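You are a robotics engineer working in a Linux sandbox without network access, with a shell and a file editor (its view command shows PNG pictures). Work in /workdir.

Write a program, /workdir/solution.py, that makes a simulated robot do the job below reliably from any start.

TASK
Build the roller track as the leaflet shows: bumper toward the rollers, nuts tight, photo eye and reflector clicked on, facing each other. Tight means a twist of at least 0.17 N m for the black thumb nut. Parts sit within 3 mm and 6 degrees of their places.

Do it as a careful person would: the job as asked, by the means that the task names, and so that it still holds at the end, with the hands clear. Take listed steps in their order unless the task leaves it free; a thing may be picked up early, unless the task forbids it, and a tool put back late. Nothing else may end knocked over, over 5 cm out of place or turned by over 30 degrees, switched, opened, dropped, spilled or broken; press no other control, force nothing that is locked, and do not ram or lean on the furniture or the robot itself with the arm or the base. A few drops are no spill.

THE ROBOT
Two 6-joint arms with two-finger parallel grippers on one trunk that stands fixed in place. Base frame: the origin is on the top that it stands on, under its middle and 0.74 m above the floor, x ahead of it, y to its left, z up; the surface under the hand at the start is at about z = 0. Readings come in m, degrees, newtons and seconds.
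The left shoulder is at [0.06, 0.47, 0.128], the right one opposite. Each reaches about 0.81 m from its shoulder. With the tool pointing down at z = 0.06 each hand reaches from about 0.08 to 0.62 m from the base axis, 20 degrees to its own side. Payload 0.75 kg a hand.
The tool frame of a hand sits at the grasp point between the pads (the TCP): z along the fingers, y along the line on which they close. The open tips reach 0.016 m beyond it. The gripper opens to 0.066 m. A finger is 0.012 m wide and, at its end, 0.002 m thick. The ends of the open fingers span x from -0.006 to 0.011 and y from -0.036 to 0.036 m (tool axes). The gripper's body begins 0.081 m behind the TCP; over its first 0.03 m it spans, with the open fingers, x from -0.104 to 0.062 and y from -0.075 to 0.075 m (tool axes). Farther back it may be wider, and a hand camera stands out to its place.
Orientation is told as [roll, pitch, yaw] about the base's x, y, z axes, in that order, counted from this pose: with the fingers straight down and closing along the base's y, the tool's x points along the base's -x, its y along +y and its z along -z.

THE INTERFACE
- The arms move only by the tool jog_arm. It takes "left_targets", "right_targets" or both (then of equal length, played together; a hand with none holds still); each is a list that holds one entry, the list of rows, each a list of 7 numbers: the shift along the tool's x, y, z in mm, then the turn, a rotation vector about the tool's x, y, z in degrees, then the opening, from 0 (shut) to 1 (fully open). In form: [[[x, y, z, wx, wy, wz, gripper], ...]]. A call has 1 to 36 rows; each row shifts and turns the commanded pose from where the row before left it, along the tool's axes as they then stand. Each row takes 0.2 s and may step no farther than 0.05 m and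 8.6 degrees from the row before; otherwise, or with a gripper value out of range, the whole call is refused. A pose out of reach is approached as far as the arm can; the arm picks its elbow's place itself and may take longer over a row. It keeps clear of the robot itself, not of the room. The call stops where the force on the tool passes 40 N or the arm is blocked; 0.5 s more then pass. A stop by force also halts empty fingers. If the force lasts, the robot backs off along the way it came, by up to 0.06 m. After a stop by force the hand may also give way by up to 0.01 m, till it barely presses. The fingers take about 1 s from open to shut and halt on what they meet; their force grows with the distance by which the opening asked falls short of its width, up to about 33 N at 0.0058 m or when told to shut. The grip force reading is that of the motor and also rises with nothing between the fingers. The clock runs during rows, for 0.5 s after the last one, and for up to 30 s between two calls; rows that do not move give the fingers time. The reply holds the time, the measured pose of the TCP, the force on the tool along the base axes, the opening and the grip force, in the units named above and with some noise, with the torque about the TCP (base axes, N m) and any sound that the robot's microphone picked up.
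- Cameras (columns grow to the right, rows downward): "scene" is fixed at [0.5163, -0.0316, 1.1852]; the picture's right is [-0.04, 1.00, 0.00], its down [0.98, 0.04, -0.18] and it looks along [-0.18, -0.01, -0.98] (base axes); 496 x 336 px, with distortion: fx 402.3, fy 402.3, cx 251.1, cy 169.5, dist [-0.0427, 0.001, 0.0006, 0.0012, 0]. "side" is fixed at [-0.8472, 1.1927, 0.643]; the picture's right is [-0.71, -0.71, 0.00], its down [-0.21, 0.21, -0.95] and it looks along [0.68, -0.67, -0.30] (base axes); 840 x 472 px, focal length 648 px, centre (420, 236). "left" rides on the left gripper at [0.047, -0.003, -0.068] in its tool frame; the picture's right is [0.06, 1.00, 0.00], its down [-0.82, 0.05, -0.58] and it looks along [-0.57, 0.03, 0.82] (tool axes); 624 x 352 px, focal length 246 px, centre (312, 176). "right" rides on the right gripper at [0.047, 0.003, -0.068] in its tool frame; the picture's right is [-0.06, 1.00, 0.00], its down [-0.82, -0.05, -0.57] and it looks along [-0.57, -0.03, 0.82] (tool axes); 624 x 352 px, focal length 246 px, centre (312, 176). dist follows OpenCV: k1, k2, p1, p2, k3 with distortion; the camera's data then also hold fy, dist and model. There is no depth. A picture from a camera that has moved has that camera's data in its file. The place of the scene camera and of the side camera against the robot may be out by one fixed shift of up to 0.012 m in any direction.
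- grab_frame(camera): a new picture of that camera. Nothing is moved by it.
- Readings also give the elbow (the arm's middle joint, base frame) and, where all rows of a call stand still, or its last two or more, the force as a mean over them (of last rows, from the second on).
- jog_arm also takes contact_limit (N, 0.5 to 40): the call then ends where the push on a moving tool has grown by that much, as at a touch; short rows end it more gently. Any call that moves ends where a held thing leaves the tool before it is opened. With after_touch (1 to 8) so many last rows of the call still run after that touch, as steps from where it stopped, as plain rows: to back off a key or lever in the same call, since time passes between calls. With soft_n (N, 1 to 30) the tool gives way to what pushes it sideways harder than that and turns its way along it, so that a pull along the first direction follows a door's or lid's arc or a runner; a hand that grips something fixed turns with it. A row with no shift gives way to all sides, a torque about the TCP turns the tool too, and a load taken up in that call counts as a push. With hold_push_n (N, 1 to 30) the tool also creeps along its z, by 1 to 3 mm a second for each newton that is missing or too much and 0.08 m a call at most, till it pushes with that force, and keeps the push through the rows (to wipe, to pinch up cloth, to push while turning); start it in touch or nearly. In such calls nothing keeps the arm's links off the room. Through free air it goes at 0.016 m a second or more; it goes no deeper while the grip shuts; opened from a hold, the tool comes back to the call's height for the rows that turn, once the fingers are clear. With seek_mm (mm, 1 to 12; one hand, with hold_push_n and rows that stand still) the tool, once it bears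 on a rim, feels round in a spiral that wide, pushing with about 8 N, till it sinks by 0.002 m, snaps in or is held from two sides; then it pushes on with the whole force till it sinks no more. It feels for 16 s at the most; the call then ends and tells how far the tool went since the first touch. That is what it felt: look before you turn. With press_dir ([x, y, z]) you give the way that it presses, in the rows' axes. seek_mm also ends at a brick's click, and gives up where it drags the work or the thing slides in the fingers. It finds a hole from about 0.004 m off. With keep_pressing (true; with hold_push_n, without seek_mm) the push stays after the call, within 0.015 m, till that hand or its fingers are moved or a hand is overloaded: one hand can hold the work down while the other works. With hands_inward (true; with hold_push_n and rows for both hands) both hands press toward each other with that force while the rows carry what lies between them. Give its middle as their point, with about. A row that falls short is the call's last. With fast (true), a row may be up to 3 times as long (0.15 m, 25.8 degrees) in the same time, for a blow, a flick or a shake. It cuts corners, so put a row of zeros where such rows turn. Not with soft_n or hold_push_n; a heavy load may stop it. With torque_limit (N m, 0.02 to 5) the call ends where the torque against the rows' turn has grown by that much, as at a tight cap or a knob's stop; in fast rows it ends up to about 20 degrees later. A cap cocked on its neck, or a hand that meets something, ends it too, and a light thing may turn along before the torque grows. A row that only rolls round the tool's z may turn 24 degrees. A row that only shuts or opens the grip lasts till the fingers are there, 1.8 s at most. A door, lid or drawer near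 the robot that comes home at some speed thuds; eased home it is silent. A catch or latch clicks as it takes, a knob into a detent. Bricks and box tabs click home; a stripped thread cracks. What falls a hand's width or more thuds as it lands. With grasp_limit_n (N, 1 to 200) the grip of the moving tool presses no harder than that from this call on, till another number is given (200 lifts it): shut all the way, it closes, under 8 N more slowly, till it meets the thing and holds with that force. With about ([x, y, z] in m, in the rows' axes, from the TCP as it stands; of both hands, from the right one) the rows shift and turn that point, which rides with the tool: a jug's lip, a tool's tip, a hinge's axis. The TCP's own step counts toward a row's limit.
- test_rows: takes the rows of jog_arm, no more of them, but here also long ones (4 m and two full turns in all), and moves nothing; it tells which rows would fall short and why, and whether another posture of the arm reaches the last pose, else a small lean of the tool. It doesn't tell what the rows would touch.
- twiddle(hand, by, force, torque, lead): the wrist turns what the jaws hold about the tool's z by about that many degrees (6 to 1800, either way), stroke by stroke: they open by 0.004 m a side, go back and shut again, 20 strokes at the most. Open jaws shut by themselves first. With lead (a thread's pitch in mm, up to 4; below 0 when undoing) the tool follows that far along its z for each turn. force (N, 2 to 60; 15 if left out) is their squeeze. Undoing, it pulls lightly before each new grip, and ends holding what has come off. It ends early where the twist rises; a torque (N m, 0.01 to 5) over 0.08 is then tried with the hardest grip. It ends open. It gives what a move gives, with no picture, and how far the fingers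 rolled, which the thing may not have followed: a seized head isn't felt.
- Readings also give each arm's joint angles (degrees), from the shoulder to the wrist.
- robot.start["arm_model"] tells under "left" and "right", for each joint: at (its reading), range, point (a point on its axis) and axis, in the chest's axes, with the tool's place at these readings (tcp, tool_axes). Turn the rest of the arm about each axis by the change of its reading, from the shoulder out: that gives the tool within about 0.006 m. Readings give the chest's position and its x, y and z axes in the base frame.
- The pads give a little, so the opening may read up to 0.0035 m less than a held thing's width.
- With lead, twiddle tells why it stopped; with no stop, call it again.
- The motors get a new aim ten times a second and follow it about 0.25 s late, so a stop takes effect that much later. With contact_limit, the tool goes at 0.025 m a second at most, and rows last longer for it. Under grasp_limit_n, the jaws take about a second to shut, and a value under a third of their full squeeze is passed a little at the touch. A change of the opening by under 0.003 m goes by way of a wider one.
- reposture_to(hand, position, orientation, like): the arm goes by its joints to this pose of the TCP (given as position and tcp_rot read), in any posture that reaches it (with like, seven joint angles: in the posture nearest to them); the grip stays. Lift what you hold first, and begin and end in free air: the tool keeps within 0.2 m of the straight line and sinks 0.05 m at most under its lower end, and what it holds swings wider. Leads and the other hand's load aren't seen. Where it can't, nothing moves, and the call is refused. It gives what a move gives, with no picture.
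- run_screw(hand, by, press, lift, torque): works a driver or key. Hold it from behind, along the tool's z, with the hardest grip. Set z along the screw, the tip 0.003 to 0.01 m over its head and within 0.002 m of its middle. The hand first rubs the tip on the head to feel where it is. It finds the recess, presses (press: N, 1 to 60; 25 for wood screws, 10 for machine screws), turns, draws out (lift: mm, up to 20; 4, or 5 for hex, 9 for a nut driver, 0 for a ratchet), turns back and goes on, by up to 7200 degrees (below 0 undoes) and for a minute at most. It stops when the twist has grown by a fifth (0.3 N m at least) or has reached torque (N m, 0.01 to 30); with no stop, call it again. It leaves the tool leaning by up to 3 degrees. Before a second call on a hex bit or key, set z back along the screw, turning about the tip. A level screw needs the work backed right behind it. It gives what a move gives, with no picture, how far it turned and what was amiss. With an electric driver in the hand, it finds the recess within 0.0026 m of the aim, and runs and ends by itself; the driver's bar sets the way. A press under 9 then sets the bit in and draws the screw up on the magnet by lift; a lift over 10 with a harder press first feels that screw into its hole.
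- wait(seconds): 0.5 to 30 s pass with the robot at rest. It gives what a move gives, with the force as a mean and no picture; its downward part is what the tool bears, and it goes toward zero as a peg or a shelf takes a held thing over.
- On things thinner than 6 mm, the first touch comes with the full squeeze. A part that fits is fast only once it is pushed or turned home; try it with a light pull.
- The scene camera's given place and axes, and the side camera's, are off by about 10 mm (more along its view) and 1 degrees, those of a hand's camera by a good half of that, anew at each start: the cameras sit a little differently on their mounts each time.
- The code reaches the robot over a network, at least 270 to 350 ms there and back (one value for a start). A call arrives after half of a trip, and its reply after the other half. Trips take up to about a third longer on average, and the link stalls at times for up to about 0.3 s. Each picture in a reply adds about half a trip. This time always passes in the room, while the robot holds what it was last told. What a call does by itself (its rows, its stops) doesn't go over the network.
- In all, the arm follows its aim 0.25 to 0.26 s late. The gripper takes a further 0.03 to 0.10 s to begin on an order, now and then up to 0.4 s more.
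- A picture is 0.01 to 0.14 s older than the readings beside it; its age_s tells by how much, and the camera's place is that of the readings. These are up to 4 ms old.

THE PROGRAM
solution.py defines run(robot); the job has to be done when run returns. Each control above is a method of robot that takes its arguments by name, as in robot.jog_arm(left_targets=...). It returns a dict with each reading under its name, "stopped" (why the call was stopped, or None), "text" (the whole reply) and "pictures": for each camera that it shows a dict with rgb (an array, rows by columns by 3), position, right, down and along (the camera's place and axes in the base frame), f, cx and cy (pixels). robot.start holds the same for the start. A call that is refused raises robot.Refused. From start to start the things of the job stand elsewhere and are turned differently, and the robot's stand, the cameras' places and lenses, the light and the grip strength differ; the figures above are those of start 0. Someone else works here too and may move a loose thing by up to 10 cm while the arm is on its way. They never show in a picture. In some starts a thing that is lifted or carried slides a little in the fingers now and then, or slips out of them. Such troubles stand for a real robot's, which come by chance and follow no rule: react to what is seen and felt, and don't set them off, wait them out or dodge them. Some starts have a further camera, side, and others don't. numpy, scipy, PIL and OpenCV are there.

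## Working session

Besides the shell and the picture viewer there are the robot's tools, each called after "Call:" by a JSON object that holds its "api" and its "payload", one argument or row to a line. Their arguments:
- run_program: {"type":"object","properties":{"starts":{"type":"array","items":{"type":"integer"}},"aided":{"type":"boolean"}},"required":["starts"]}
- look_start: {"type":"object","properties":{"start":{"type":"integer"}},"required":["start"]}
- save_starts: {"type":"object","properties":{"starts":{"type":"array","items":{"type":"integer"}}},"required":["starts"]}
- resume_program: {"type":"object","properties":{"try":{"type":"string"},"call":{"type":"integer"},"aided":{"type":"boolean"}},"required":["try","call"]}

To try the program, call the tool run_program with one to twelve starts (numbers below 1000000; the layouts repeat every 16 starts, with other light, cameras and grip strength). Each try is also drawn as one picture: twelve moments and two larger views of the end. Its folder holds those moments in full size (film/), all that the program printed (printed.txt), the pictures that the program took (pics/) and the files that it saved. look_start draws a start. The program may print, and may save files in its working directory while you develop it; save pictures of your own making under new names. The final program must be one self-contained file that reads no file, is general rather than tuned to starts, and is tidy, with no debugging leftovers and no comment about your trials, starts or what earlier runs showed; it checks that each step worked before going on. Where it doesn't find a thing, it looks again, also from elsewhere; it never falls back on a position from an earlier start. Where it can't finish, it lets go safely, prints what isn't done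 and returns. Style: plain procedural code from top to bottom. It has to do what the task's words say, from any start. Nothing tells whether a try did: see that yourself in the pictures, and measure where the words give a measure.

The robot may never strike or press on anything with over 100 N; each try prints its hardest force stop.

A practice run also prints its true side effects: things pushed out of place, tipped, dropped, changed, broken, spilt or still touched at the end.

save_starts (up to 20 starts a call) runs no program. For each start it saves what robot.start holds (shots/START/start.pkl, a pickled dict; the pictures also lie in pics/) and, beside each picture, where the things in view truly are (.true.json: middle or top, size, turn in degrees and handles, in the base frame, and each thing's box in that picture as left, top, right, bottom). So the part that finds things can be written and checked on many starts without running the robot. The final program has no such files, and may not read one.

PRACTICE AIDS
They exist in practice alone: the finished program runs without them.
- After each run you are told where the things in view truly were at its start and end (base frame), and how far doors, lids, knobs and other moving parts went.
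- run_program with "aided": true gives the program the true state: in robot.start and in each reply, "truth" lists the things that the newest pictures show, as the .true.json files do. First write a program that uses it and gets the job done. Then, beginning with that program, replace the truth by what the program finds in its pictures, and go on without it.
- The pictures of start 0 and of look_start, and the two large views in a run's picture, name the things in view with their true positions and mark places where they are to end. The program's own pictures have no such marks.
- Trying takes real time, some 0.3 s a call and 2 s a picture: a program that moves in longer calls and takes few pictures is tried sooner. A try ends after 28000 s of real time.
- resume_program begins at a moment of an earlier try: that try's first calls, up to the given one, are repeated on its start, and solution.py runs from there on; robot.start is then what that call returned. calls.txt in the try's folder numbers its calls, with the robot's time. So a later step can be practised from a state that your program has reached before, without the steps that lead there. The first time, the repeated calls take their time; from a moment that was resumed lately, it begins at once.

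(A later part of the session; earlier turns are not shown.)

```bash
cd /workdir && cat src/c_see.py src/d_arm.py
```

```text
# ---------------------------------------------------------------- matching shapes to pictures

def prepare(raw):
    """A picture without distortion, with its camera's pose as read and its edge strengths."""
    rgb = np.ascontiguousarray(raw['rgb'])
    f, centre = raw['f'], np.array([raw['cx'], raw['cy']]) - 0.5
    if 'dist' in raw:
        given = np.array([[f, 0, centre[0]], [0, raw['fy'], centre[1]], [0, 0, 1]])
        rgb = cv2.undistort(rgb, given, np.array(raw['dist'], float), None, np.array([[f, 0, centre[0]], [0, f, centre[1]], [0, 0, 1]]))
    tone = cv2.GaussianBlur(np.sqrt(rgb.astype(np.float32) + 4), (0, 0), 0.6)
    du, dv = (cv2.Sobel(tone, cv2.CV_32F, a, 1 - a, ksize=3, scale=1 / 8) for a in (1, 0))
    grain = max(0.02, float(np.median(norm(du))))
    read = frame(np.array(raw['right'], float), np.array(raw['along'], float), np.array(raw['position']) * 1000)
    du, dv = du / grain, dv / grain
    return dict(rgb=rgb, f=f, centre=centre, read=read, pose=read, ridges=ridges(du, dv), du=(32 * du).astype(np.int16), dv=(32 * dv).astype(np.int16))


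def project(pic, points):
    """Pixels of points given in the camera's frame."""
    return pic['centre'] + pic['f'] * points[..., :2] / np.maximum(points[..., 2:], 1)


def sample(image, pixels):
    count = pixels.size // 2
    padded = np.zeros((count // 100 + 1, 100, 2), np.float32)
    padded.reshape(-1, 2)[:count] = pixels.reshape(-1, 2)
    values = cv2.remap(image, padded, None, cv2.INTER_LINEAR).reshape(-1, *image.shape[2:])
    return values[:count].reshape(pixels.shape[:-1] + image.shape[2:])


def hidden(eye, points, solids, margin=0.0):
    """Which points lie behind or in one of the solids, as seen from the eye."""
    rays = points - eye
    length = norm(rays)
    rays = rays / length[:, None]
    out = np.zeros(len(points), bool)
    middles, farthest = np.reshape([corners[:2] for corners, _ in solids], (-1, 2, 3)).transpose(1, 0, 2) - eye
    passing = (middles @ rays.T) ** 2 > (norm(middles) ** 2 - (norm(farthest - middles) + 3) ** 2)[:, None]
    for k in np.flatnonzero(passing.any(1)):
        planes, near = solids[k][1], np.flatnonzero(passing[k] & ~out)
        slope = planes[:, :3] @ rays[near].T + 1e-9
        cross = -(planes[:, :3] @ eye + planes[:, 3] - margin)[:, None] / slope
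        enter = np.where(slope < 0, cross, 0).max(0)
        leave = np.where(slope > 0, cross, np.inf).min(0)
        out[near] = enter < np.minimum(leave, length[near])
    return out


def outline(pic, shape, T, others=(), gap=2.5):
    """Points and tangents, in the shape's frame, of the edges that the picture shows when the shape is at T."""
    view = inv(pic['pose']) @ T
    eye = inv(view)[:3, 3]
    edges = np.vstack(shape['edges'])
    sight = unit(eye - edges[:, :3])
    facing = np.maximum((sight * edges[:, 6:9]).sum(1), (sight * edges[:, 9:]).sum(1))
    found = [edges[(facing > 0.03) & (np.abs((sight * edges[:, 3:6]).sum(1)) < 0.97), :6]]
    for a, b, radius in shape['tubes']:
        axis = unit(b - a)
        out = eye - a - axis * ((eye - a) @ axis)
        if norm(out) > 2 * radius:
            near = radius / norm(out)
            for side in (-1, 1):
                rim = radius * (near * unit(out) + side * np.sqrt(1 - near ** 2) * np.cross(axis, unit(out)))
                found.append(edge(a + rim, b + rim, Z, Z)['edges'][0][:, :6])
    found = np.vstack(found)
    seen = carry(view, found[:, :3])
    pixels = project(pic, seen)
    ahead = project(pic, seen + found[:, 3:] @ view[:3, :3].T) - pixels
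    keep = (seen[:, 2] > 20) & (pixels > 3).all(1) & (pixels < np.array(pic['rgb'].shape[1::-1]) - 4).all(1)
    spacing = norm(ahead) * 2 / gap
    keep &= (np.arange(len(found)) * 0.618) % 1 < spacing
    found = found[keep]
    points = carry(T, found[:, :3])
    eye = pic['pose'][:3, 3]
    keep = ~hidden(eye, points, moved(dict(shape, edges=[], tubes=[]), T)['solids'] + list(others), -0.3)
    keep &= ~hidden(np.zeros(3), carry(inv(pic['pose']), points), pic.get('fingers', ()), pic.get('margin', 0.6))
    return found[keep]


def linearise(pic, T, found):
    """Pixels and normals of edge points, and how the pixels move with a small step of the shape in its own frame."""
    view = inv(pic['pose']) @ T
    R = view[:3, :3]
    seen = carry(view, found[:, :3])
    pixels = project(pic, seen)
    lens = np.zeros((len(seen), 2, 3))
    lens[:, 0, 0] = lens[:, 1, 1] = 1
    lens[:, :, 2] = -seen[:, :2] / seen[:, 2:]
    lens = (lens * (pic['f'] / seen[:, 2])[:, None, None]) @ R
    tangent = unit(np.einsum('nij,nj->ni', lens, found[:, 3:]))
    moves = np.concatenate([lens, np.radians(np.cross(found[:, None, :3], lens))], 2)
    return pixels, tangent[:, ::-1] * [1, -1], moves


def ridges(du, dv):
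    """The pixels that lie on edges: column, row, exact place as a complex number, and direction of the normal."""
    uu, uv, vv = (cv2.GaussianBlur(np.einsum('ijk,ijk->ij', a, b), (3, 3), 0) for a, b in ((du, du), (du, dv), (dv, dv)))
    strength = np.sqrt(np.einsum('ijk,ijk->ij', du, du) + np.einsum('ijk,ijk->ij', dv, dv))
    v, u = np.nonzero(strength > 4)
    turn, top = 0.5 * np.arctan2(2 * uv[v, u], uu[v, u] - vv[v, u]), strength[v, u]
    before, after = (sample(strength, np.c_[u + k * np.cos(turn), v + k * np.sin(turn)]) for k in (-1, 1))
    exact = u + 1j * v + np.exp(1j * turn) * 0.5 * (before - after) / np.minimum(before - 2 * top + after, -1e-6)
    return [column[(top >= before) & (top > after)] for column in (u, v, exact.astype(np.complex64), turn)]


def edge_field(pic, low, high, directions):
    """For each of these twelfths of a half turn, and each pixel in a window: the nearest edge pixel that has such a normal."""
    u, v, exact, turn = pic['ridges']
    inside = (u >= low[0]) & (u < high[0]) & (v >= low[1]) & (v < high[1])
    u, v, exact, turn = u[inside] - low[0], v[inside] - low[1], exact[inside] - complex(*low), turn[inside]
    field = np.full((len(directions), high[1] - low[1], high[0] - low[0]), -1e3, np.complex64)
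    for layer, k in zip(field, directions):
        mine = np.cos(2 * (turn - k * np.pi / 12)) > 0.83
        if mine.any():
            blank = np.ones(layer.shape, np.uint8)
            blank[v[mine], u[mine]] = 0
            layer[:] = exact[mine][cv2.distanceTransformWithLabels(blank, cv2.DIST_L2, 3, labelType=cv2.DIST_LABEL_PIXEL)[1] - 1]
    return field


def telling(normals, moves, spread):
    """Weights that let the few points which alone fix some direction count as much as the many on long edges."""
    J = np.einsum('ni,nij->nj', normals, moves) @ spread
    share = np.ones(len(J))
    for _ in range(3):
        share = np.sqrt(share * ((J @ np.linalg.inv((J.T * share) @ J / len(J) + 0.3 * np.eye(J.shape[1]))) * J).sum(1) + 1e-9)
        share = np.minimum(share / share.mean(), 4)
    return share / share.mean()


def search(pic, pixels, normals, moves, spread, tries):
    """Likely steps of the shape, best first: many random steps within the spread are each drawn to the nearest edges."""
    share = telling(normals, moves, spread).cumsum()
    pick = np.searchsorted(share, (np.arange(150) + 0.5) / 150 * share[-1])
    pixels, normals, moves = pixels[pick], normals[pick] @ [1, 1j], moves[pick] @ spread
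    low, high = np.clip([(pixels - 3 * norm(moves)).min(0) - 8, (pixels + 3 * norm(moves)).max(0) + 8], 0, pic['rgb'].shape[1::-1]).astype(int)
    directions, layer = np.unique((np.angle(normals) * 12 / np.pi).round() % 12, return_inverse=True)
    field = edge_field(pic, low, high, directions)
    height, width = field.shape[1:]
    layer = layer * height * width
    moves = (moves[:, 0] + 1j * moves[:, 1]).astype(np.complex64)
    pixels, normals = ((pixels - low) @ [1, 1j]).astype(np.complex64), normals.astype(np.complex64).conj()
    J = (moves * normals[:, None]).real
    free = J.shape[1]
    pairs = (J[:, :, None] * J[:, None, :]).reshape(len(J), -1)
    wide = float(np.sqrt((J ** 2).sum(1).mean()))
    steps = np.random.default_rng(0).normal(size=(int(np.clip(40 * wide, 60, 900)), free)).astype(np.float32) * 1.2
    steps[0] = 0
    for soft in (5, 4, 3, 3, 2, 2, 1.5, 1.5, 1, 1, 1):
        soft = min(soft, max(1, 0.6 * wide))
        at = pixels + steps @ moves.T
        way = field.ravel()[layer + (at.imag + 0.5).astype(int).clip(0, height - 1) * width + (at.real + 0.5).astype(int).clip(0, width - 1)] - at
        near = 1 / (1 + (way.real ** 2 + way.imag ** 2) / (2 * soft * soft))
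        merit = near.mean(1) - 0.003 * (steps ** 2).sum(1)
        order = np.argsort(-merit)[:max(60, int(0.75 * len(steps)))]
        steps, trust, way = steps[order], near[order] ** 2 / (soft * soft), (way[order] * normals).real
        told = (trust @ pairs).reshape(-1, free, free) + np.eye(free, dtype=np.float32)
        steps = steps + np.float32(1.3) * np.linalg.solve(told, ((trust * way) @ J - steps)[..., None])[..., 0]
    chosen = steps[:1]
    for candidate in steps:
        if len(chosen) < tries and np.abs((chosen - candidate) @ J.T).max(1).min() > 1.5:
            chosen = np.vstack([chosen, candidate])
    return chosen @ spread.T


def nearest_edges(pic, pixels, normals, reach):
    """For each point, the way along its normal to the most likely edge, and how clear that edge is."""
    ways = np.arange(-reach - 1, reach + 1.1, 0.5)
    line = pixels[:, None] + normals[:, None] * ways[:, None]
    du, dv = sample(pic['du'], line) / 32, sample(pic['dv'], line) / 32
    nu, nv = normals[:, 0, None, None], normals[:, 1, None, None]
    across, along = norm(du * nu + dv * nv), norm(du * nv - dv * nu)
    clear = across ** 2 / (across ** 2 + 25) * (across ** 2 / (across ** 2 + along ** 2 + 1e-6)) ** 3
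    peak = (across[:, 2:-2] >= across[:, 1:-3]) & (across[:, 2:-2] > across[:, 3:-1])
    best = (peak * clear[:, 2:-2] * np.exp(-(ways[2:-2] / reach) ** 2 * 1.5)).argmax(1) + 2
    rows = np.arange(len(best))
    before, top, after = (across[rows, best + k] for k in (-2, 0, 2))
    way = ways[best] + np.clip(0.5 * (before - after) / np.minimum(before - 2 * top + after, -1e-6), -0.5, 0.5)
    return way, clear[rows, best] * peak[rows, best - 2]


def settle(pic, T, found, origin, spread):
    """Refines a pose on the nearest edges. Gives it with the share that shows of its outline and of the edges across its length, and what the picture tells."""
    weight = np.linalg.inv(spread @ spread.T + 1e-6 * np.eye(6))
    for reach in (2.5, 2, 1.5):
        pixels, normals, moves = linearise(pic, T, found)
        way, clear = nearest_edges(pic, pixels, normals, reach)
        J = np.einsum('ni,nij->nj', normals, moves)
        off, change = unstep(inv(origin) @ T), np.zeros(6)
        for _ in range(3):
            trust = clear / (1 + ((way - J @ change) / (0.4 * reach)) ** 2) ** 2 * min(1, 150 / len(J))
            told = (J.T * trust) @ J
            change = np.linalg.solve(told + weight, (J.T * trust) @ way - weight @ off)
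        T = T @ step(change)
    off = off + change
    shows = clear * np.exp(-((way - J @ change) / 0.9) ** 2)
    match, across = float(np.mean(telling(normals, moves, spread) * shows)), (J[:, 0] / norm(moves[..., :3]).max(1)) ** 2
    seen = off + np.linalg.solve(told + 1e-6 * np.eye(6), (J.T * trust) @ (way - J @ change))
    return dict(pose=T, match=match, merit=match - 0.003 * off @ weight @ off, told=told, seen=seen, count=len(found),
                ends=(across @ shows + 1) / (across.sum() + 4))


def track(pic, shape, T, spread, others=(), tries=3, origin=None):
    """Matches a shape to a picture, near the pose T. The columns of spread are the likely steps in the shape's frame."""
    best = dict(pose=T, match=0.0, merit=-1.0, told=np.zeros((6, 6)), seen=np.zeros(6), count=0, ends=0.0)
    found = outline(pic, shape, T, others)
    if len(found) < 8:
        return best
    for start in search(pic, *linearise(pic, T, found), spread, tries):
        start = T @ step(start)
        shown = outline(pic, shape, start, others)
        if len(shown) >= 8:
            best = max(best, settle(pic, start, shown, *(origin or (T, spread))), key=lambda fit: fit['merit'])
    return best


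def hunt(pic, shape, T, spread, others=()):
    """Like track, but starts from several poses where the spread covers many pixels."""
    found = outline(pic, shape, T, others)
    wide = np.sqrt(((linearise(pic, T, found)[2] @ spread) ** 2).sum((1, 2)).mean()) if len(found) else 0
    if wide < 12:
        return track(pic, shape, T, spread, others)
    starts = np.random.default_rng(1).normal(size=(min(int(wide / 3), 12), 6)) * 0.6
    starts[0] = 0
    fits = [track(pic, shape, T @ step(spread @ start), 0.6 * spread, others, 3, (T, spread)) for start in starts]
    best = max(fits, key=lambda fit: fit['merit'])
    return max(best, track(pic, shape, best['pose'], spread * 5 / wide, others, 3, (T, spread)), key=lambda fit: fit['merit'])


# ---------------------------------------------------------------- the arms and what is known of them

HANDS = ('left', 'right')
SHOULDER = dict(left=np.array([60, 470, 128.0]), right=np.array([60, -470, 128.0]))
MOUNT = dict(left=frame([0.0597, 0.9982, 0], [-0.5735, 0.0342, 0.8185], [47.1, -2.86, -69.3]),
             right=frame([-0.0597, 0.9982, 0], [-0.5735, -0.0342, 0.8185], [46.8, 2.8, -67.9]))
AXES = (Z, Y, Y, Z, Y, Z)
CORNERS = np.array([(0, 0, 0), (64, 0, -85), *((x, y * side, z) for x, y, z in ((0, 79, -95), (-135, 28, -115), (-135, 28, -160)) for side in (-1, 1))])
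SLACK = np.array([0.17, 0.64, 0.46, 0.12, 0.2, 0.15])   # friction lets each joint rest about this many degrees from its aim
SHAKE = np.array([0.1, 0.17, 0.2, 0.14, 0.19, 0.17])    # and each move ends about this far off
LOCAL = np.array([0.4, 0.4, 0.4, 0.12, 0.12, 0.12])     # what offsets of the joints leave unexplained
ERRORS = dict(left=slice(0, 15), right=slice(15, 30))   # of each arm: six joint offsets, a shift of its base, a local error
arms = {}
world = {}


class Setback(Exception):
    """A step did not go as planned and has to be taken up again."""


def joints(hand, T):
    """Waist, shoulder, elbow and the three wrist joints, for one pose or many."""
    wrist = T[..., :3, 3] - 199.8 * T[..., :3, 2] - SHOULDER[hand]
    waist = np.arctan2(wrist[..., 1], wrist[..., 0])
    bend = np.arccos(np.clip((norm(wrist) ** 2 - 306 ** 2 - 300 ** 2) / (2 * 306 * 300), -1, 1))
    lift = np.arctan2(norm(wrist[..., :2]), wrist[..., 2]) - np.arctan2(300 * np.sin(bend), 306 + 300 * np.cos(bend))
    across = np.stack([-np.sin(waist), np.cos(waist), 0 * waist], -1)
    forearm = np.stack([np.sin(lift + bend) * np.cos(waist), np.sin(lift + bend) * np.sin(waist), np.cos(lift + bend)], -1)
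    R = np.stack([np.cross(across, forearm), across, forearm], -2) @ T[..., :3, :3]
    return np.degrees(np.stack([waist, lift, bend, np.arctan2(R[..., 1, 2], R[..., 0, 2]), np.arccos(np.clip(R[..., 2, 2], -1, 1)),
                                np.arctan2(R[..., 2, 1], -R[..., 2, 0])], -1))


def links(hand, angles):
    """The pose behind each joint's link. The last is the tool's."""
    poses = [pose(SHOULDER[hand])]
    for axis, turn, length in zip(AXES, angles, (0, 306, 300, 0, 0, 199.8)):
        poses.append(poses[-1] @ pose(turn=axis * turn) @ pose(length * Z))
    return poses


def jacobian(hand, angles):
    """The step, in the base frame, that a degree of each joint gives the tool."""
    return np.transpose([adjoint(T) @ np.r_[0, 0, 0, axis] for T, axis in zip(links(hand, angles), AXES)])


def true_pose(hand, read):
    error = world['errors'][ERRORS[hand]]
    return shifted(links(hand, joints(hand, read) + error[:6])[-1], error[6:9]) @ step(error[9:])


def joints_for(hand, T):
    """The joint readings at which the tool truly is at T."""
    error = world['errors'][ERRORS[hand]]
    return joints(hand, shifted(T @ inv(step(error[9:])), -error[6:9])) - error[:6]


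def tool(hand):
    return true_pose(hand, arms[hand]['read'])


def strain(hand, T):
    """Zero for an easy pose, growing toward the limits of the joints, and endless beyond them or close to the arm's own foot."""
    angles = joints_for(hand, T)
    left = np.minimum(angles - [-160, -85, 20, -100, 15, -168], [160, 78, 158, 100, 122, 168] - angles)
    corners = CORNERS @ np.swapaxes(T[..., :3, :3], -1, -2) + T[..., None, :3, 3] - SHOULDER[hand]
    cramped = ((norm(corners[..., :2]) < 100) & (corners[..., 2] < 120)).any(-1)
    return np.where(cramped | (left.min(-1) < 0), np.inf, (np.maximum(0, 1 - left / [10, 10, 30, 40, 12, 30]) ** 2).sum(-1))


def listen(reply):
    world['heard'] += ''.join(reply['text'].split('heard:')[1:])


def note(reply):
    for hand in HANDS:
        if hand + '_position' in reply:
            read = pose(np.array(reply[hand + '_position']) * 1000)
            read[:3, :3] = Rotation.from_euler('xyz', reply[hand + '_tcp_rot'], degrees=True).as_matrix() * [-1, 1, -1]
            arms[hand].update(read=read, opening=reply[hand + '_opening'] * 1000, force=np.array(reply[hand + '_ft_force']))
    listen(reply)
    return reply


def held(hand):
    return next((thing for thing in world['things'] if thing['on'] == hand), None)


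def lose(thing, why):
    world['lost'] = middle(thing)
    world['things'] = [t for t in world['things'] if t is not thing]
    raise Setback(f"the {thing['kind']} {why}")


def play(hand, aims, grip=None, **options):
    """Sends the aims as rows. Gives the reply to the last call."""
    arm = arms[hand]
    arm['grip'] = arm['grip'] if grip is None else float(np.clip(grip / 66, 0, 1))
    for first in range(0, len(aims), 36):
        part = aims[first:first + 36]
        rows = [unstep(inv(a) @ b).round(4).tolist() + [arm['grip']] for a, b in zip([arm['aim']] + part, part)]
        reply = note(world['robot'].jog_arm(**{hand + '_targets': [rows]}, **options))
        arm['aim'] = part[-1]
        if reply['stopped']:
            lose_aim(hand)
            break
    for thing in filter(None, map(held, HANDS)):
        if arms[thing['on']]['opening'] < thing['width'] - 5:
            lose(thing, 'slipped out of the fingers')
    if reply['stopped'] and 'torque_limit' not in options:
        raise Setback(reply['stopped'])
    return reply


def lose_aim(hand):
    """After a stop, the aim is only known to be near the tool."""
    arm = arms[hand]
    spread = jacobian(hand, joints(hand, arm['read'])) * (SLACK + 0.5)
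    arm['aim'] = arm['read']
    arm['lag_doubt'][:6] = arm['lag_doubt'][:, :6] = 0
    arm['lag_doubt'][:6, :6] = spread @ spread.T


def sag_and_slack(hand, angles):
    """How far each joint sags from its aim, and how far friction holds it from there. The shoulder's grow with its load."""
    upper, fore = np.sin(np.radians(np.cumsum(angles[1:3])))
    load = max(0.77 * upper + 0.5 * fore, 0.1)
    return np.array([0, 1.17 * load - 0.14, 0.45 * fore, 0, 0, 0]) + arms[hand]['sag'], (SLACK + np.eye(6)[1] * 0.66 * (load - 0.67)) * arms[hand]['slack']


def learn_lag(hand, miss, lead, swept):
    """Shares out what the joints missed by among the aim itself, their sag hereabouts, and their friction."""
    arm = arms[hand]
    kept = np.r_[np.ones(6), np.full(6, np.exp(-swept / 30 - 0.03)), np.ones(6)]
    doubt = arm['lag_doubt'] * np.outer(kept, kept) + np.diag((1 - kept ** 2) * np.tile(SHAKE, 3) ** 2)
    J = jacobian(hand, joints(hand, arm['read']))
    doubt[:6, :6] += (J * np.maximum(np.abs(miss) - 1, 0.01) ** 2) @ J.T
    H = np.c_[inv(J), np.eye(6), -np.diag(lead)]
    gain = doubt @ H.T @ inv(H @ doubt @ H.T + np.diag(SHAKE ** 2))
    change = gain @ miss
    arm.update(aim=links(hand, joints(hand, arm['aim']) + inv(J) @ change[:6])[-1], sag=arm['sag'] * kept[6] + change[6:12],
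               slack=(arm['slack'] + change[12:]).clip(0.6, 1.5), lag_doubt=doubt - gain @ H @ doubt)


def spaced(poses, mm, degrees):
    """Poses along the straight legs between the given ones, in steps no longer than these."""
    out = []
    for a, b in zip(poses, poses[1:]):
        leg = unstep(inv(a) @ b)
        count = int(max(norm(leg[:3]) / mm, norm(leg[3:]) / degrees)) + 1
        out += [a @ step(leg * (k + 1) / count) for k in range(count)]
    return out


def follow(hand, path, grip=None, mm=45.0, free=True, **options):
    """Moves the tool through true poses. Each joint's aim leads by what its friction takes, and makes up for its sag."""
    arm = arms[hand]
    first = at = joints(hand, arm['read'])
    lead, aims = np.zeros(6), [arm['aim']]
    for T in spaced([tool(hand)] + path, mm * 0.8, 6.5):
        wanted = joints_for(hand, T)
        sag, slack = sag_and_slack(hand, wanted)
        lead = (lead + (wanted - at) * slack / SHAKE).clip(-slack, slack)
        at = wanted
        aims.append(links(hand, wanted + lead - sag)[-1])
    reply = play(hand, spaced(aims, 49, 8.5), grip, **options)
    if 'out of reach' in reply['text'] and norm(tool(hand)[:3, 3] - path[-1][:3, 3]) > 10:
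        raise Setback(f'the {hand} arm does not get there')
    if free:
        learn_lag(hand, joints(hand, arm['read']) - at, lead, np.abs(at - first).max())
    return reply


def hold_at(hand, T, mm, high, points):
    """Brings the tool to T, until these points of the tool are that near to their places, sideways and in height."""
    for ease in (1, 1, 1, 1.25, 1.5, 1.75, 2, 2.5):
        off = np.reshape(carry(tool(hand), points) - carry(T, points), (-1, 3))
        if norm(off[:, :2]).max() < mm * ease and np.abs(off[:, 2]).max() < high * ease:
            return
        follow(hand, [T])
    raise Setback(f'the {hand} hand does not come to its place')


def within_reach(hand, T):
    """The pose, drawn toward the shoulder as far as is needed."""
    wrist = T[:3, 3] - 199.8 * T[:3, 2] - SHOULDER[hand]
    out = norm(wrist[:2])
    return shifted(T, np.r_[wrist[:2] / out * min(0, np.sqrt(max(590 ** 2 - wrist[2] ** 2, 0)) - out), 0])


def grab(camera):
    reply = world['robot'].grab_frame(camera=camera)
    listen(reply)
    return prepare(reply['pictures'][camera])


def look(hand):
    """A picture from a hand's camera, with the best guess of where it was taken."""
    arm, local = arms[hand], slice(ERRORS[hand].stop - 6, ERRORS[hand].stop)
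    pic = grab(hand)
    arm['read'] = pic['read'] @ inv(MOUNT[hand])
    way = unstep(inv(arm['looked']) @ arm['read'])
    kept = np.ones(33)
    kept[local] = np.exp(-norm(way[:3]) / 150 - norm(way[3:]) / 40)
    world['errors'] = world['errors'] * kept
    world['doubt'] = world['doubt'] * np.outer(kept, kept)
    world['doubt'][local, local] += np.diag((1 - kept[local] ** 2) * LOCAL ** 2)
    arm['looked'] = arm['read']
    pic.update(hand=hand, pose=tool(hand) @ arm['mount'], fingers=moved(fingers(arm['opening']), inv(arm['mount']))['solids'])
    return pic


def find_mount(hand, pic):
    """Where the camera truly sits, from the fingers in its picture."""
    pic = dict(pic, pose=MOUNT[hand], fingers=())
    fits = [track(pic, finger_edges(arms[hand]['opening']), pose(z * Z), np.diag([4, 3, 3, 0.4, 0.4, 0.4])) for z in range(-15, 16, 5)]
    best = max(fits, key=lambda fit: fit['match'])
    arms[hand]['mount'] = inv(best['pose']) @ MOUNT[hand]
    return best['match']


def unsettle_bed(mm):
    world['doubt'][30:, 30:] += np.diag([mm, mm, mm / 3]) ** 2


def sight_bed(pic):
    """Matches the bed to a hand's picture, and learns from it where the bed is and how the arm's readings err."""
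    hand, bed = pic['hand'], world['bed']
    angles = joints(hand, arms[hand]['read']) + world['errors'][ERRORS[hand]][:6]
    H = np.zeros((6, 33))
    H[:, ERRORS[hand]] = -adjoint(inv(bed)) @ np.c_[jacobian(hand, angles), np.eye(6)[:, :3], adjoint(tool(hand))]
    H[[0, 1, 5], [30, 31, 32]] = 1
    spread = np.linalg.cholesky(H @ world['doubt'] @ H.T)
    fit = hunt(pic, built(), bed, 1.5 * spread, blocking(pic, [t for t in world['things'] if not part_of_frame(t)], False))
    if fit['match'] > 0.3:
        world['doubt'] = np.linalg.inv(np.linalg.inv(world['doubt']) + H.T @ fit['told'] @ H)
        change = world['doubt'] @ H.T @ fit['told'] @ fit['seen']
        world['errors'] = world['errors'] + np.r_[change[:30], 0, 0, 0]
        world['bed'] = bed @ pose((change[30], change[31], 0), change[32] * Z)
        pic['pose'] = tool(hand) @ arms[hand]['mount']
    return fit


def begin(robot):
    arm_doubt = np.r_[1, 0.6, 0.6, 3, 2.2, 2.2, 6, 4, 1.5, LOCAL]
    world.update(robot=robot, bed=pose(-999 * Z), errors=np.zeros(33), doubt=np.diag(np.r_[arm_doubt, arm_doubt, 10, 10, 1.5] ** 2), heard='',
                 things=[], bare=False, surveys=0, overview={}, lost=None, misses=[], bad_grips=[])
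    for hand in HANDS:
        arms[hand] = dict(grip=1.0, mount=MOUNT[hand], sag=np.zeros(6), slack=np.ones(6), lag_doubt=np.diag(np.r_[np.zeros(6), SHAKE, np.full(6, 0.2)] ** 2))
    note(robot.start)
    for hand in HANDS:
        lose_aim(hand)
        arms[hand]['looked'] = arms[hand]['read']
```

```bash
cd /workdir && cat src/e_plan.py src/f_move.py
```

```text
# ---------------------------------------------------------------- the parts, and how to hold them

def grips(points, closings, approach, turns, depth, width, fee=0.0, end=0):
    """Tool poses in a part's frame, each with the width held and a cost. The fingertips reach depth beyond the point.

    It costs more if one of the part's ends, at x = +-end, is out of the camera's view.
    """
    out = []
    for point in points:
        for closing in closings:
            for turn in turns:
                along = carry(spin(closing, turn), approach(closing))
                T = frame(np.cross(closing, along), along, point) @ pose((-3.2, 0, depth - 16))
                blind = carry(inv(T), np.outer((-end, end), X))[:, 0].max() > 40
                out.append((T, width, fee + 0.6 * (min(abs(turn), 90) / 45) ** 2 + (point[0] / 60) ** 2 + 1.5 * (end > 0 and blind)))
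    return out


def kind(shape, count, handles, twins, rims, span, faint, margin):
    """Twins are the turns that leave a part as it was. It has to clear rims, at x = +-span, at these heights above its place.

    A picture shows the part if more than the share faint of its outline is found. An unlikely pose has to do better by the margin.
    """
    points = cloud(shape)
    poses, widths, fees = (np.array(column) for column in zip(*handles))
    return dict(shape=shape, count=count, cloud=points, middle=(points.min(0) + points.max(0)) / 2, size=np.ptp(points, axis=0), twins=np.array(twins),
                grips=poses, widths=widths, fees=fees, rims=rims, keys=np.outer((-span, span), X), small=span == 0, faint=faint, margin=margin)


def bar_grips(height, depth, thickness):
    stations, leans = (0, -35, 35, -70, 70), np.arange(-45, 46, 7.5)
    return (grips([(x, 0, height) for x in stations], (Y, -Y), lambda closing: -Z, leans, depth, 14)
            + grips([(x, 0, thickness - height) for x in stations], (Y, -Y), lambda closing: Z, leans, depth, 14)
            + grips([(x, 0, thickness / 2) for x in stations], (Z, -Z), lambda closing: Y, leans, 2.5, thickness)
            + grips([(x, 0, thickness / 2) for x in stations], (Z, -Z), lambda closing: -Y, leans, 2.5, thickness))


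def head_grips(across, along):
    leans = range(-180, 180, 10)
    return (grips([(0, 0, 21)], (Y, -Y), lambda closing: -Z, leans, 4, across)
            + grips([(0, 0, 21)], (X, -X), lambda closing: -Z, leans, 4, along, 0.5))


ROUND = range(0, 360, 15)
HALF_TURN = [np.eye(4), spin(Z, 180)]
RADII = [carry(spin(X, a), Y) for a in ROUND]
ROLLER_GRIPS = (grips([(x, 0, 0) for x in (0, -20, 20, -28, 28)], RADII, lambda closing: np.cross(X, closing), range(-45, 46, 15), 4.5, 20, end=55)
                + grips([(x, 0, 0) for x in (0, -20, 20)], RADII, lambda closing: np.cross(X, closing), (0,), 1.8, 20, 2.5, 55))
STOP_GRIPS = (grips([(x, 3, 41) for x in (0, -18, 18, -32, 32)], (Y, -Y), lambda closing: -Z, np.arange(-45, 46, 7.5), 6, 12)
              + grips([(x, 0, 26) for x in (0, -25, 25, -50, 50)], (Z, -Z), lambda closing: -Y, range(-30, 31, 15), 1.5, 52)
              + grips([(x, 0, 26) for x in (0, -25, 25, -50, 50)], (Z, -Z), lambda closing: Y, range(-30, 31, 15), 1.5, 52))
ROLLER_TWINS = [flip @ spin(X, a) for flip in HALF_TURN for a in ROUND]
KINDS = {
    'strip': kind(STRIP, 2, bar_grips(11, 6, 20), HALF_TURN, [48], 105, 0.45, 0.04),
    'steel roller': kind(ROLLER, 6, ROLLER_GRIPS, ROLLER_TWINS, [17, 11], 65, 0.3, 0.06),
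    'orange roller': kind(ROLLER, 2, ROLLER_GRIPS, ROLLER_TWINS, [17, 11], 65, 0.3, 0.06),
    'end stop': kind(STOP, 1, STOP_GRIPS, [np.eye(4)], [33], 68, 0.33, 0.12),
    'rail': kind(RAIL, 2, bar_grips(8, 4.5, 12), HALF_TURN, [28], 105, 0.36, 0.04),
    'nut': kind(NUT, 4, grips([(0, 0, 8.5)], [carry(spin(Z, a), Y) for a in ROUND], lambda closing: -Z, range(-180, 180, 10), 4.5, 23.2),
                [spin(Z, a) for a in ROUND], [16], 0, 0.3, 0.12),
    'photo eye': kind(EYE, 1, head_grips(25.4, 24), [np.eye(4)], [9], 0, 0.33, 0.08),
    'reflector': kind(REFLECTOR, 1, head_grips(29.2, 17), [np.eye(4)], [9], 0, 0.3, 0.08)}
CLICKING = ('photo eye', 'reflector')
BED_CLOUD = cloud(BED)


def where(thing):
    """The pose of a thing, which is kept in the frame of what bears it: a hand, the bed or the table."""
    base = tool(thing['on']) if thing['on'] in HANDS else world['bed'] if thing['on'] == 'bed' else np.eye(4)
    return base @ thing['pose']


def hand_over(thing, bearer):
    T = where(thing)
    thing.update(on=bearer, pose=np.eye(4))
    thing['pose'] = inv(where(thing)) @ T


def solids_of(thing):
    return moved(dict(KINDS[thing['kind']]['shape'], edges=[], tubes=[]), where(thing))['solids']


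def middle(thing):
    return carry(where(thing), KINDS[thing['kind']]['middle'])


def fixtures():
    """Points on what stands tall: the leaflet, the wall behind it, the camera's pole and the feet of the arms."""
    rod = moved(cylinder(0, 0, 24, 0, 450), pose(90 * Z, -15 * Y))
    feet = [cylinder(x, y, radius, 0, top) for x, y, _ in SHOULDER.values() for radius, top in ((105, 15), (65, 130))]
    wall = moved(join(LEAFLET, block((172, 173), (-750, 750), (0, 480)), block((20, 170), (-150, 150), (0, 20))), world['leaflet'])
    return np.vstack([cloud(join(rod, cylinder(0, 0, 50, 0, 50), cylinder(0, 0, 38, 50, 105), *feet), 8), cloud(wall, 12)])


def obstacles(but=None):
    things = [carry(where(t), KINDS[t['kind']]['cloud']) for t in world['things'] if t is not but and t['on'] not in HANDS]
    return np.vstack([world['fixtures'], carry(world['bed'], BED_CLOUD), *things, *([but['near']] if but else [])])


@functools.cache
def gripper(width, opening):
    """The solids of a hand whose fingers move between the width and the opening."""
    swept = zip(fingers(width)['solids'], fingers(opening)['solids'])
    return join(BODY, *(solid(np.vstack([a[0], b[0]])) for a, b in swept))['solids']


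def clearance(T, solids, points, floor=0.0):
    """How far the solids, at T, stay from the points and from the floor, up to 20 mm."""
    least, local = 20.0, carry(inv(T), points)
    for corners, planes in solids:
        near = local[(local[:, 2] > corners[:, 2].min() - 20) & (local[:, 2] < corners[:, 2].max() + 20)]
        near = near[((near > corners.min(0) - 20) & (near < corners.max(0) + 20)).all(1)]
        least = min(least, 2 * (carry(T, corners)[:, 2].min() - floor), (near @ planes[:, :3].T + planes[:, 3]).max(1).min(initial=20))
    return least


def crowding(T, width, points, floor):
    """The cost of standing at T with the fingers around something this wide, and of leaving from there. Also the best opening."""
    far = norm(points - carry(T, -70 * Z))
    points, tall = points[far < 210], points[(far < 260) & (points[:, 2] > 70)]
    room = min(clearance(away, BODY['solids'], tall, -99) for away in (shifted(T @ pose(-35 * Z), 15 * Z), shifted(T, 55 * Z)))
    best = (-np.inf, width)
    for gap in (8, 5, 3.5, 2):
        if gap > best[0]:
            best = max(best, (min(gap, clearance(T, gripper(width, width + 2 * gap), points, floor)), width + 2 * gap))
    return (np.inf if best[0] < -3 else (max(0, 6 - best[0]) / 3) ** 2 + max(0, 10 - room) / 2), best[1]


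def effort(hand, T, rise):
    """The cost of working at T and this far above it, for one pose or many. It counts a steep view as best."""
    slant = np.degrees(np.arccos(-T[..., 2, :3] @ MOUNT[hand][:3, 2]))
    lean = np.degrees(np.arccos(np.clip(-T[..., 2, 2], -1, 1)))
    cost = np.maximum(strain(hand, T), strain(hand, shifted(T, rise * Z))) * 2 + (np.maximum(0, slant - 50) / 15) ** 2
    return np.where(lean > 56, np.inf, cost + 0.3 * (lean / 45) ** 2)


def plan_place(hand, thing, grip, width, goal, points, bound=np.inf):
    """The best of the twin poses at a goal for a thing in this grip: its cost, the thing's pose and the opening."""
    twins = goal @ KINDS[thing['kind']]['twins']
    costs, best = effort(hand, twins @ grip, KINDS[thing['kind']]['rims'][0] + 10), (bound, None, None)
    for k in np.argsort(costs)[:12]:
        if costs[k] < best[0]:
            cost, opening = crowding(twins[k] @ grip, width, points, 0)
            best = min(best, (costs[k] + cost, twins[k], opening), key=lambda way: way[0])
    return best


def likeness(poses, T):
    """How like a grip that failed each of these is."""
    near = np.exp(-(norm(poses[:, :3, 3] - T[:3, 3]) / 30) ** 2)
    return near * (poses[:, :3, 1] @ T[:3, 1]) ** 8 * (1 + (poses[:, :3, 0] @ T[:3, 0]).clip(0, 1) ** 8)


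def takings(thing, hand):
    """The cost of each grip on a thing as it lies, without regard to what is around it. A held thing has only the one."""
    its = KINDS[thing['kind']]
    if thing['on'] in HANDS:
        return np.where((np.arange(len(its['fees'])) == thing['k']) & (hand == thing['on']), 0, np.inf)
    poses = where(thing) @ its['grips']
    return its['fees'] + effort(hand, poses, 45) + sum(3 * likeness(poses, T) for T in world['bad_grips'])


def puttings(thing, hand, goal):
    its = KINDS[thing['kind']]
    return effort(hand, (goal @ its['twins'])[:, None] @ its['grips'], its['rims'][0] + 10).min(0)


def hold(thing, hand, k, points):
    """One grip on a thing, with what it costs to get the fingers there."""
    its, T = KINDS[thing['kind']], where(thing)
    cost, opening = crowding(T @ its['grips'][k], its['widths'][k], points, carry(T, its['cloud'])[:, 2].min())
    return dict(cost=cost, thing=thing, hand=hand, k=k, grip=its['grips'][k], width=its['widths'][k], opening=opening)


def plan_move(thing, goal, bound=25.0):
    """The best hand and grip for taking a thing straight to a goal, or None."""
    points, ways, best = obstacles(thing), [], None
    for hand in HANDS:
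        taking = takings(thing, hand)
        ways += [(cost, taking[k], hand, k) for k, cost in enumerate(taking + puttings(thing, hand, goal))]
    for least, taking, hand, k in sorted(ways)[:150]:
        if least < bound - 0.05:
            way = hold(thing, hand, k, points)
            if least + way['cost'] < bound:
                putting, end, _ = plan_place(hand, thing, way['grip'], way['width'], goal, points, bound - taking - way['cost'])
                if end is not None:
                    bound = taking + way['cost'] + putting
                    best = dict(way, cost=bound)
    return best


@functools.cache
def gripper_cloud(width):
    return cloud(dict(solids=gripper(width, width + 20)), 7)


def plan_meeting(its, left, right):
    """The cost, and a part's pose in the air, for holding it in these two grips at once."""
    a, b = its['grips'][[left, right]]
    room = clearance(inv(a) @ b, gripper(its['widths'][right], its['widths'][right] + 20), gripper_cloud(its['widths'][left]), -np.inf)
    between = frame(carry(a, -100 * Z) - carry(b, -100 * Z), -a[:3, 2] - b[:3, 2], (a[:3, 3] + b[:3, 3]) / 2)
    spots = np.array([pose((290, 0, 170), yaw * Z) for yaw in (90, 60, 120, 30, 150)]) @ inv(between)
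    costs = 2 * strain('left', spots @ a) + 2 * strain('right', spots @ b) + 0.1 * np.arange(5)
    return (np.inf if room < 10 else costs.min() + (20 - room) / 5), spots[costs.argmin()]


def plan_handover(thing, goal, bound=25.0):
    """The best way to a goal with a change of hands in the air, or None."""
    its, points, best = KINDS[thing['kind']], obstacles(thing), None
    tips, bodies = its['grips'][:, :3, 3], (its['grips'] @ [0, 0, -100, 1])[:, :3]
    apart = (norm(tips[:, None] - tips) > 30) & (norm(bodies[:, None] - bodies) > 135) & (its['grips'][:, :3, 2] @ its['grips'][:, :3, 2].T > -0.5)
    for giver, taker in (HANDS, HANDS[::-1]):
        taking, putting = takings(thing, giver), its['fees'] + puttings(thing, taker, goal)
        first = functools.cache(lambda k: hold(thing, giver, k, points))
        last = functools.cache(lambda k: plan_place(taker, thing, its['grips'][k], its['widths'][k], goal, points)[0] + its['fees'][k])
        least = np.where(apart, taking[:, None] + putting, np.inf)
        for a, b in zip(*np.unravel_index(np.argsort(least, None)[:2000], least.shape)):
            if least[a, b] < bound and taking[a] + first(a)['cost'] + last(b) < bound:
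                cost, spot = plan_meeting(its, *((a, b) if giver == 'left' else (b, a)))
                cost += taking[a] + first(a)['cost'] + last(b)
                if cost < bound:
                    bound, best = cost, dict(first(a), cost=cost, meeting=spot, then=dict(hold(thing, taker, b, points), opening=its['widths'][b] + 20))
    return best


def free_spots(thing, rests):
    """Poses on the bare table, with room around them, in which a thing rests in one of these ways."""
    its, points = KINDS[thing['kind']], obstacles(thing)
    room = 2 * cv2.distanceTransform((world['bare'] & ~covered(points[points[:, 2] < 150])).astype(np.uint8), cv2.DIST_L2, 3)
    grid = np.dstack([*np.mgrid[100:500:30, -420:421:30], np.zeros((14, 29))]).reshape(-1, 3)
    grid = grid[np.argsort(np.maximum(*(norm(grid - SHOULDER[hand]) for hand in HANDS)))]
    spots = []
    for rest in (spin(Z, a) @ face for a in range(0, 360, 30) for face in rests):
        T = rest @ pose(-its['middle'])
        T = shifted(T, -carry(T, its['cloud'])[:, 2].min() * Z)
        rooms = room[cells(grid[:, None] + carry(T, its['cloud'][::7]))].min(1)
        spots += [shifted(T, point) for point in grid[rooms > 25][:12]]
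    return spots


def plan_relay(thing, goal, bound=25.0):
    """The best way to a goal for a thing that is put down on the way and taken anew, or None."""
    its, ranked, best = KINDS[thing['kind']], [], None
    taking = np.array([takings(thing, hand) for hand in HANDS])
    putting = np.array([its['fees'] + puttings(thing, hand, goal) for hand in HANDS])
    for spot in free_spots(thing, FACES + [spin(Y, -90)] * its['small']):
        there = np.array([effort(hand, spot @ its['grips'], 45) for hand in HANDS])
        fee = 1 + 3 * (spot[2, 2] < 0.9)
        ranked.append((fee + (taking + there).min() + (there + putting).min(), fee, spot))
    for least, fee, spot in sorted(ranked, key=lambda way: way[0])[:25]:
        first = least < bound - 0.3 and plan_move(thing, spot, bound - fee)
        last = first and plan_move(dict(thing, on='table', pose=spot), goal, bound - fee - first['cost'])
        if last:
            bound = fee + first['cost'] + last['cost']
            best = dict(first, cost=bound, spot=spot)
    return best


def plan(things, goal):
    """The best way of getting one of the things to a goal: straight, from hand to hand, or by way of the table. Else None."""
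    best = dict(cost=25.0)
    for planner, fee in ((plan_move, 0), (plan_handover, 2), (plan_relay, 3)):
        for thing in things:
            if best['cost'] > 2 * fee and not (planner is plan_handover and KINDS[thing['kind']]['small']):
                way = planner(thing, goal, best['cost'] - fee)
                best = dict(way, cost=way['cost'] + fee) if way else best
    return best if 'thing' in best else None


def places():
    """What the leaflet puts where, step by step, in the bed's frame."""
    return [[('strip', pose((0, y, 18.1))) for y in (-65, 65)],
            [('orange roller' if k > 5 else 'steel roller', pose((35 * (k - 3.5), 0, 30.1), 90 * Z)) for k in range(8)],
            [('end stop', pose((161.9, 0, 9.4), 90 * Z))],
            [('rail', pose((0, y, 38.1))) for y in (-65, 65)],
            [('nut', pose((x, y, 50.1))) for x in (-105, 105) for y in (-65, 65)],
            [('photo eye', pose((42, -97, 36.7), 90 * Z)), ('reflector', pose((42, 97, 36.7), -90 * Z))]]


# ---------------------------------------------------------------- getting about and looking

def route(hand, a, b, bow):
    """Poses from a to b. The tool turns as the joints would turn it, and its way is bowed aside by the given vector."""
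    first, last = joints_for(hand, a), joints_for(hand, b)
    nearest = min(250, *(norm((T[:3, 3] - SHOULDER[hand])[:2]) for T in (a, b)))
    path = []
    for share in np.linspace(0, 1, int(max(norm(b[:3, 3] - a[:3, 3]) / 33, np.abs(last - first).max() / 6.3)) + 2)[1:-1]:
        T = links(hand, first + share * (last - first))[-1]
        T[:3, 3] = a[:3, 3] + share * (b[:3, 3] - a[:3, 3]) + np.sin(np.pi * share) ** 0.7 * np.array(bow)
        out = (T[:3, 3] - SHOULDER[hand]) * [1, 1, 0]
        path.append(within_reach(hand, shifted(T, unit(out) * max(0, nearest - norm(out)))))
    return [a] + path + [b]


def travel(hand, goal, grip=None, height=130):
    """Goes up, across and down to a pose, around whatever stands tall."""
    a, b = (within_reach(hand, shifted(T, max(0, height - T[2, 3]) * Z)) for T in (tool(hand), goal))
    solids, load = gripper(0, 66), held(hand)
    if load:
        points = KINDS[load['kind']]['cloud']
        solids = solids + moved(block(*zip(points.min(0), points.max(0))), load['pose'])['solids']
    best = (-np.inf, None)
    for bow in ((0, 0, 0), (0, 0, 50), (-50, 0, 30), (50, 0, 30), (-110, 0, 70), (110, 0, 70), (-50, 0, 170)):
        path = route(hand, a, b, bow)
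        rooms = [clearance(T, solids, world['fixtures'], 70) for T in path]
        best = max(best, (min(rooms) - norm(bow) / 100, path), key=lambda way: way[0])
        if min(rooms) >= min(rooms[0], rooms[-1]) - 2:
            break
    return follow(hand, best[1] + [goal], grip)


def park(hand):
    """Takes a hand out of the way of the other one and of the scene camera."""
    T = pose((250, SHOULDER[hand][1], 270), 180 * Y)
    if norm(tool(hand)[:3, 3] - T[:3, 3]) > 30:
        travel(hand, T)


def other(hand):
    return HANDS[hand == 'left']


def part_of_frame(thing):
    return thing['on'] == 'bed' and thing['kind'] in ('strip', 'rail')


def built():
    """The bed with the strips and rails that it already bears."""
    return join(BED, *(moved(KINDS[t['kind']]['shape'], t['pose']) for t in world['things'] if part_of_frame(t)))


def blocking(pic, things, bed=True):
    """The solids that may hide something in a picture."""
    shapes = [(KINDS[t['kind']]['shape'], where(t)) for t in things] + [(BED, world['bed'])] * bed
    if 'hand' in pic:
        hand = other(pic['hand'])
        shapes.append((join(BODY, fingers(arms[hand]['opening'])), tool(hand)))
    return [item for shape, T in shapes for item in moved(dict(shape, edges=[], tubes=[]), T)['solids']]


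def match(thing, pic, T, spread, finder=hunt):
    """Matches a thing to a picture, near the pose T."""
    if thing['kind'] == 'steel roller' and thing['on'] not in HANDS:
        T, spread = on_shine(pic, T, spread)
    return finder(pic, KINDS[thing['kind']]['shape'], T, spread, blocking(pic, [t for t in world['things'] if t is not thing]))


def adopt(thing, fit):
    """Keeps a matched pose, if enough of the thing shows there."""
    seen = fit['match'] > KINDS[thing['kind']]['faint']
    if seen:
        thing['pose'] = thing['pose'] @ inv(where(thing)) @ fit['pose']
    return seen


def observe(thing, pic, mm, degrees):
    return adopt(thing, match(thing, pic, where(thing), loose(where(thing), KINDS[thing['kind']]['middle'], np.array(mm), np.array(degrees))))


def at_rest(name, T):
    """The pose, set level on the table or the tray if a part lies nearly so, else None."""
    its = KINDS[name]
    twin = max(T @ its['twins'], key=lambda twin: np.abs(twin[2, :3]).max())
    up = np.where(np.abs(twin[2, :3]) * its['size'] > 3.5, twin[2, :3], 0)
    T = turned(T, np.degrees(np.cross(twin[:3, :3] @ unit(up), Z)), carry(T, its['middle']))
    low = carry(T, its['cloud'])[:, 2].min()
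    floor = min((0, TRAY), key=lambda floor: abs(low - floor))
    return shifted(T, (floor - low) * Z) if np.count_nonzero(up) == 1 and abs(low - floor) < 4.5 else None


def observe_lying(thing, pic, mm=4):
    """Matches a loose thing. A long one may have been pushed along itself, and most likely it rests level."""
    its, T = KINDS[thing['kind']], where(thing)
    spin_doubt, tilt_doubt = 4 if its['small'] else 2, 30 / its['size'].max()
    best = match(thing, pic, T, loose(T, its['middle'], np.array([mm, mm, 1.5 if its['small'] else mm]), spin_doubt))
    if not its['small'] and mm > 3:
        fits = [match(thing, pic, T @ pose(side * x * X), np.diag([7, mm, 2, 1, 1, 1]), track) for x in np.arange(17.5, 0.4 * its['size'][0], 17.5) for side in (-1, 1)]
        scores = [(fit['match'] + 0.4 * fit['ends']) * (fit['count'] > 0.7 * best['count']) for fit in fits]
        if max(scores) > best['match'] + 0.4 * best['ends'] + 6.5 / its['size'][0]:
            best = fits[np.argmax(scores)]
            T = best['pose']
    rests = [rest for rest in (at_rest(thing['kind'], T), at_rest(thing['kind'], best['pose'])) if rest is not None]
    fits = [match(thing, pic, T, loose(T, its['middle'], np.array([mm, mm, 0.8]), np.array([tilt_doubt, tilt_doubt, spin_doubt]))) for T in rests]
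    return adopt(thing, max(fits + [best], key=lambda fit: fit['match'] - its['margin'] * (fit is best)))


def observe_held(thing, pic):
    """Matches a thing in the fingers, near where they took it. The other hand's view, or a clearly better match, moves that anchor."""
    own, anchor = pic['hand'] == thing['on'], thing['anchor']
    spreads = ((0.7, 0.3, 0.7), (0.6, 0.7, 0.4)) if own else ((2, 0.6, 2), (0.8, 2, 0.6)), ((6, 0.6, 5), (1.5, 7, 1))
    near, far = (match(thing, pic, tool(thing['on']) @ anchor, loose(anchor, carry(inv(anchor), 10 * Z), np.array(mm), np.array(degrees))) for mm, degrees in spreads)
    slid = far['match'] > near['match'] + KINDS[thing['kind']]['margin']
    seen = adopt(thing, far if slid else near)
    if seen and (slid or not own):
        thing['anchor'] = thing['pose']
    return seen
```

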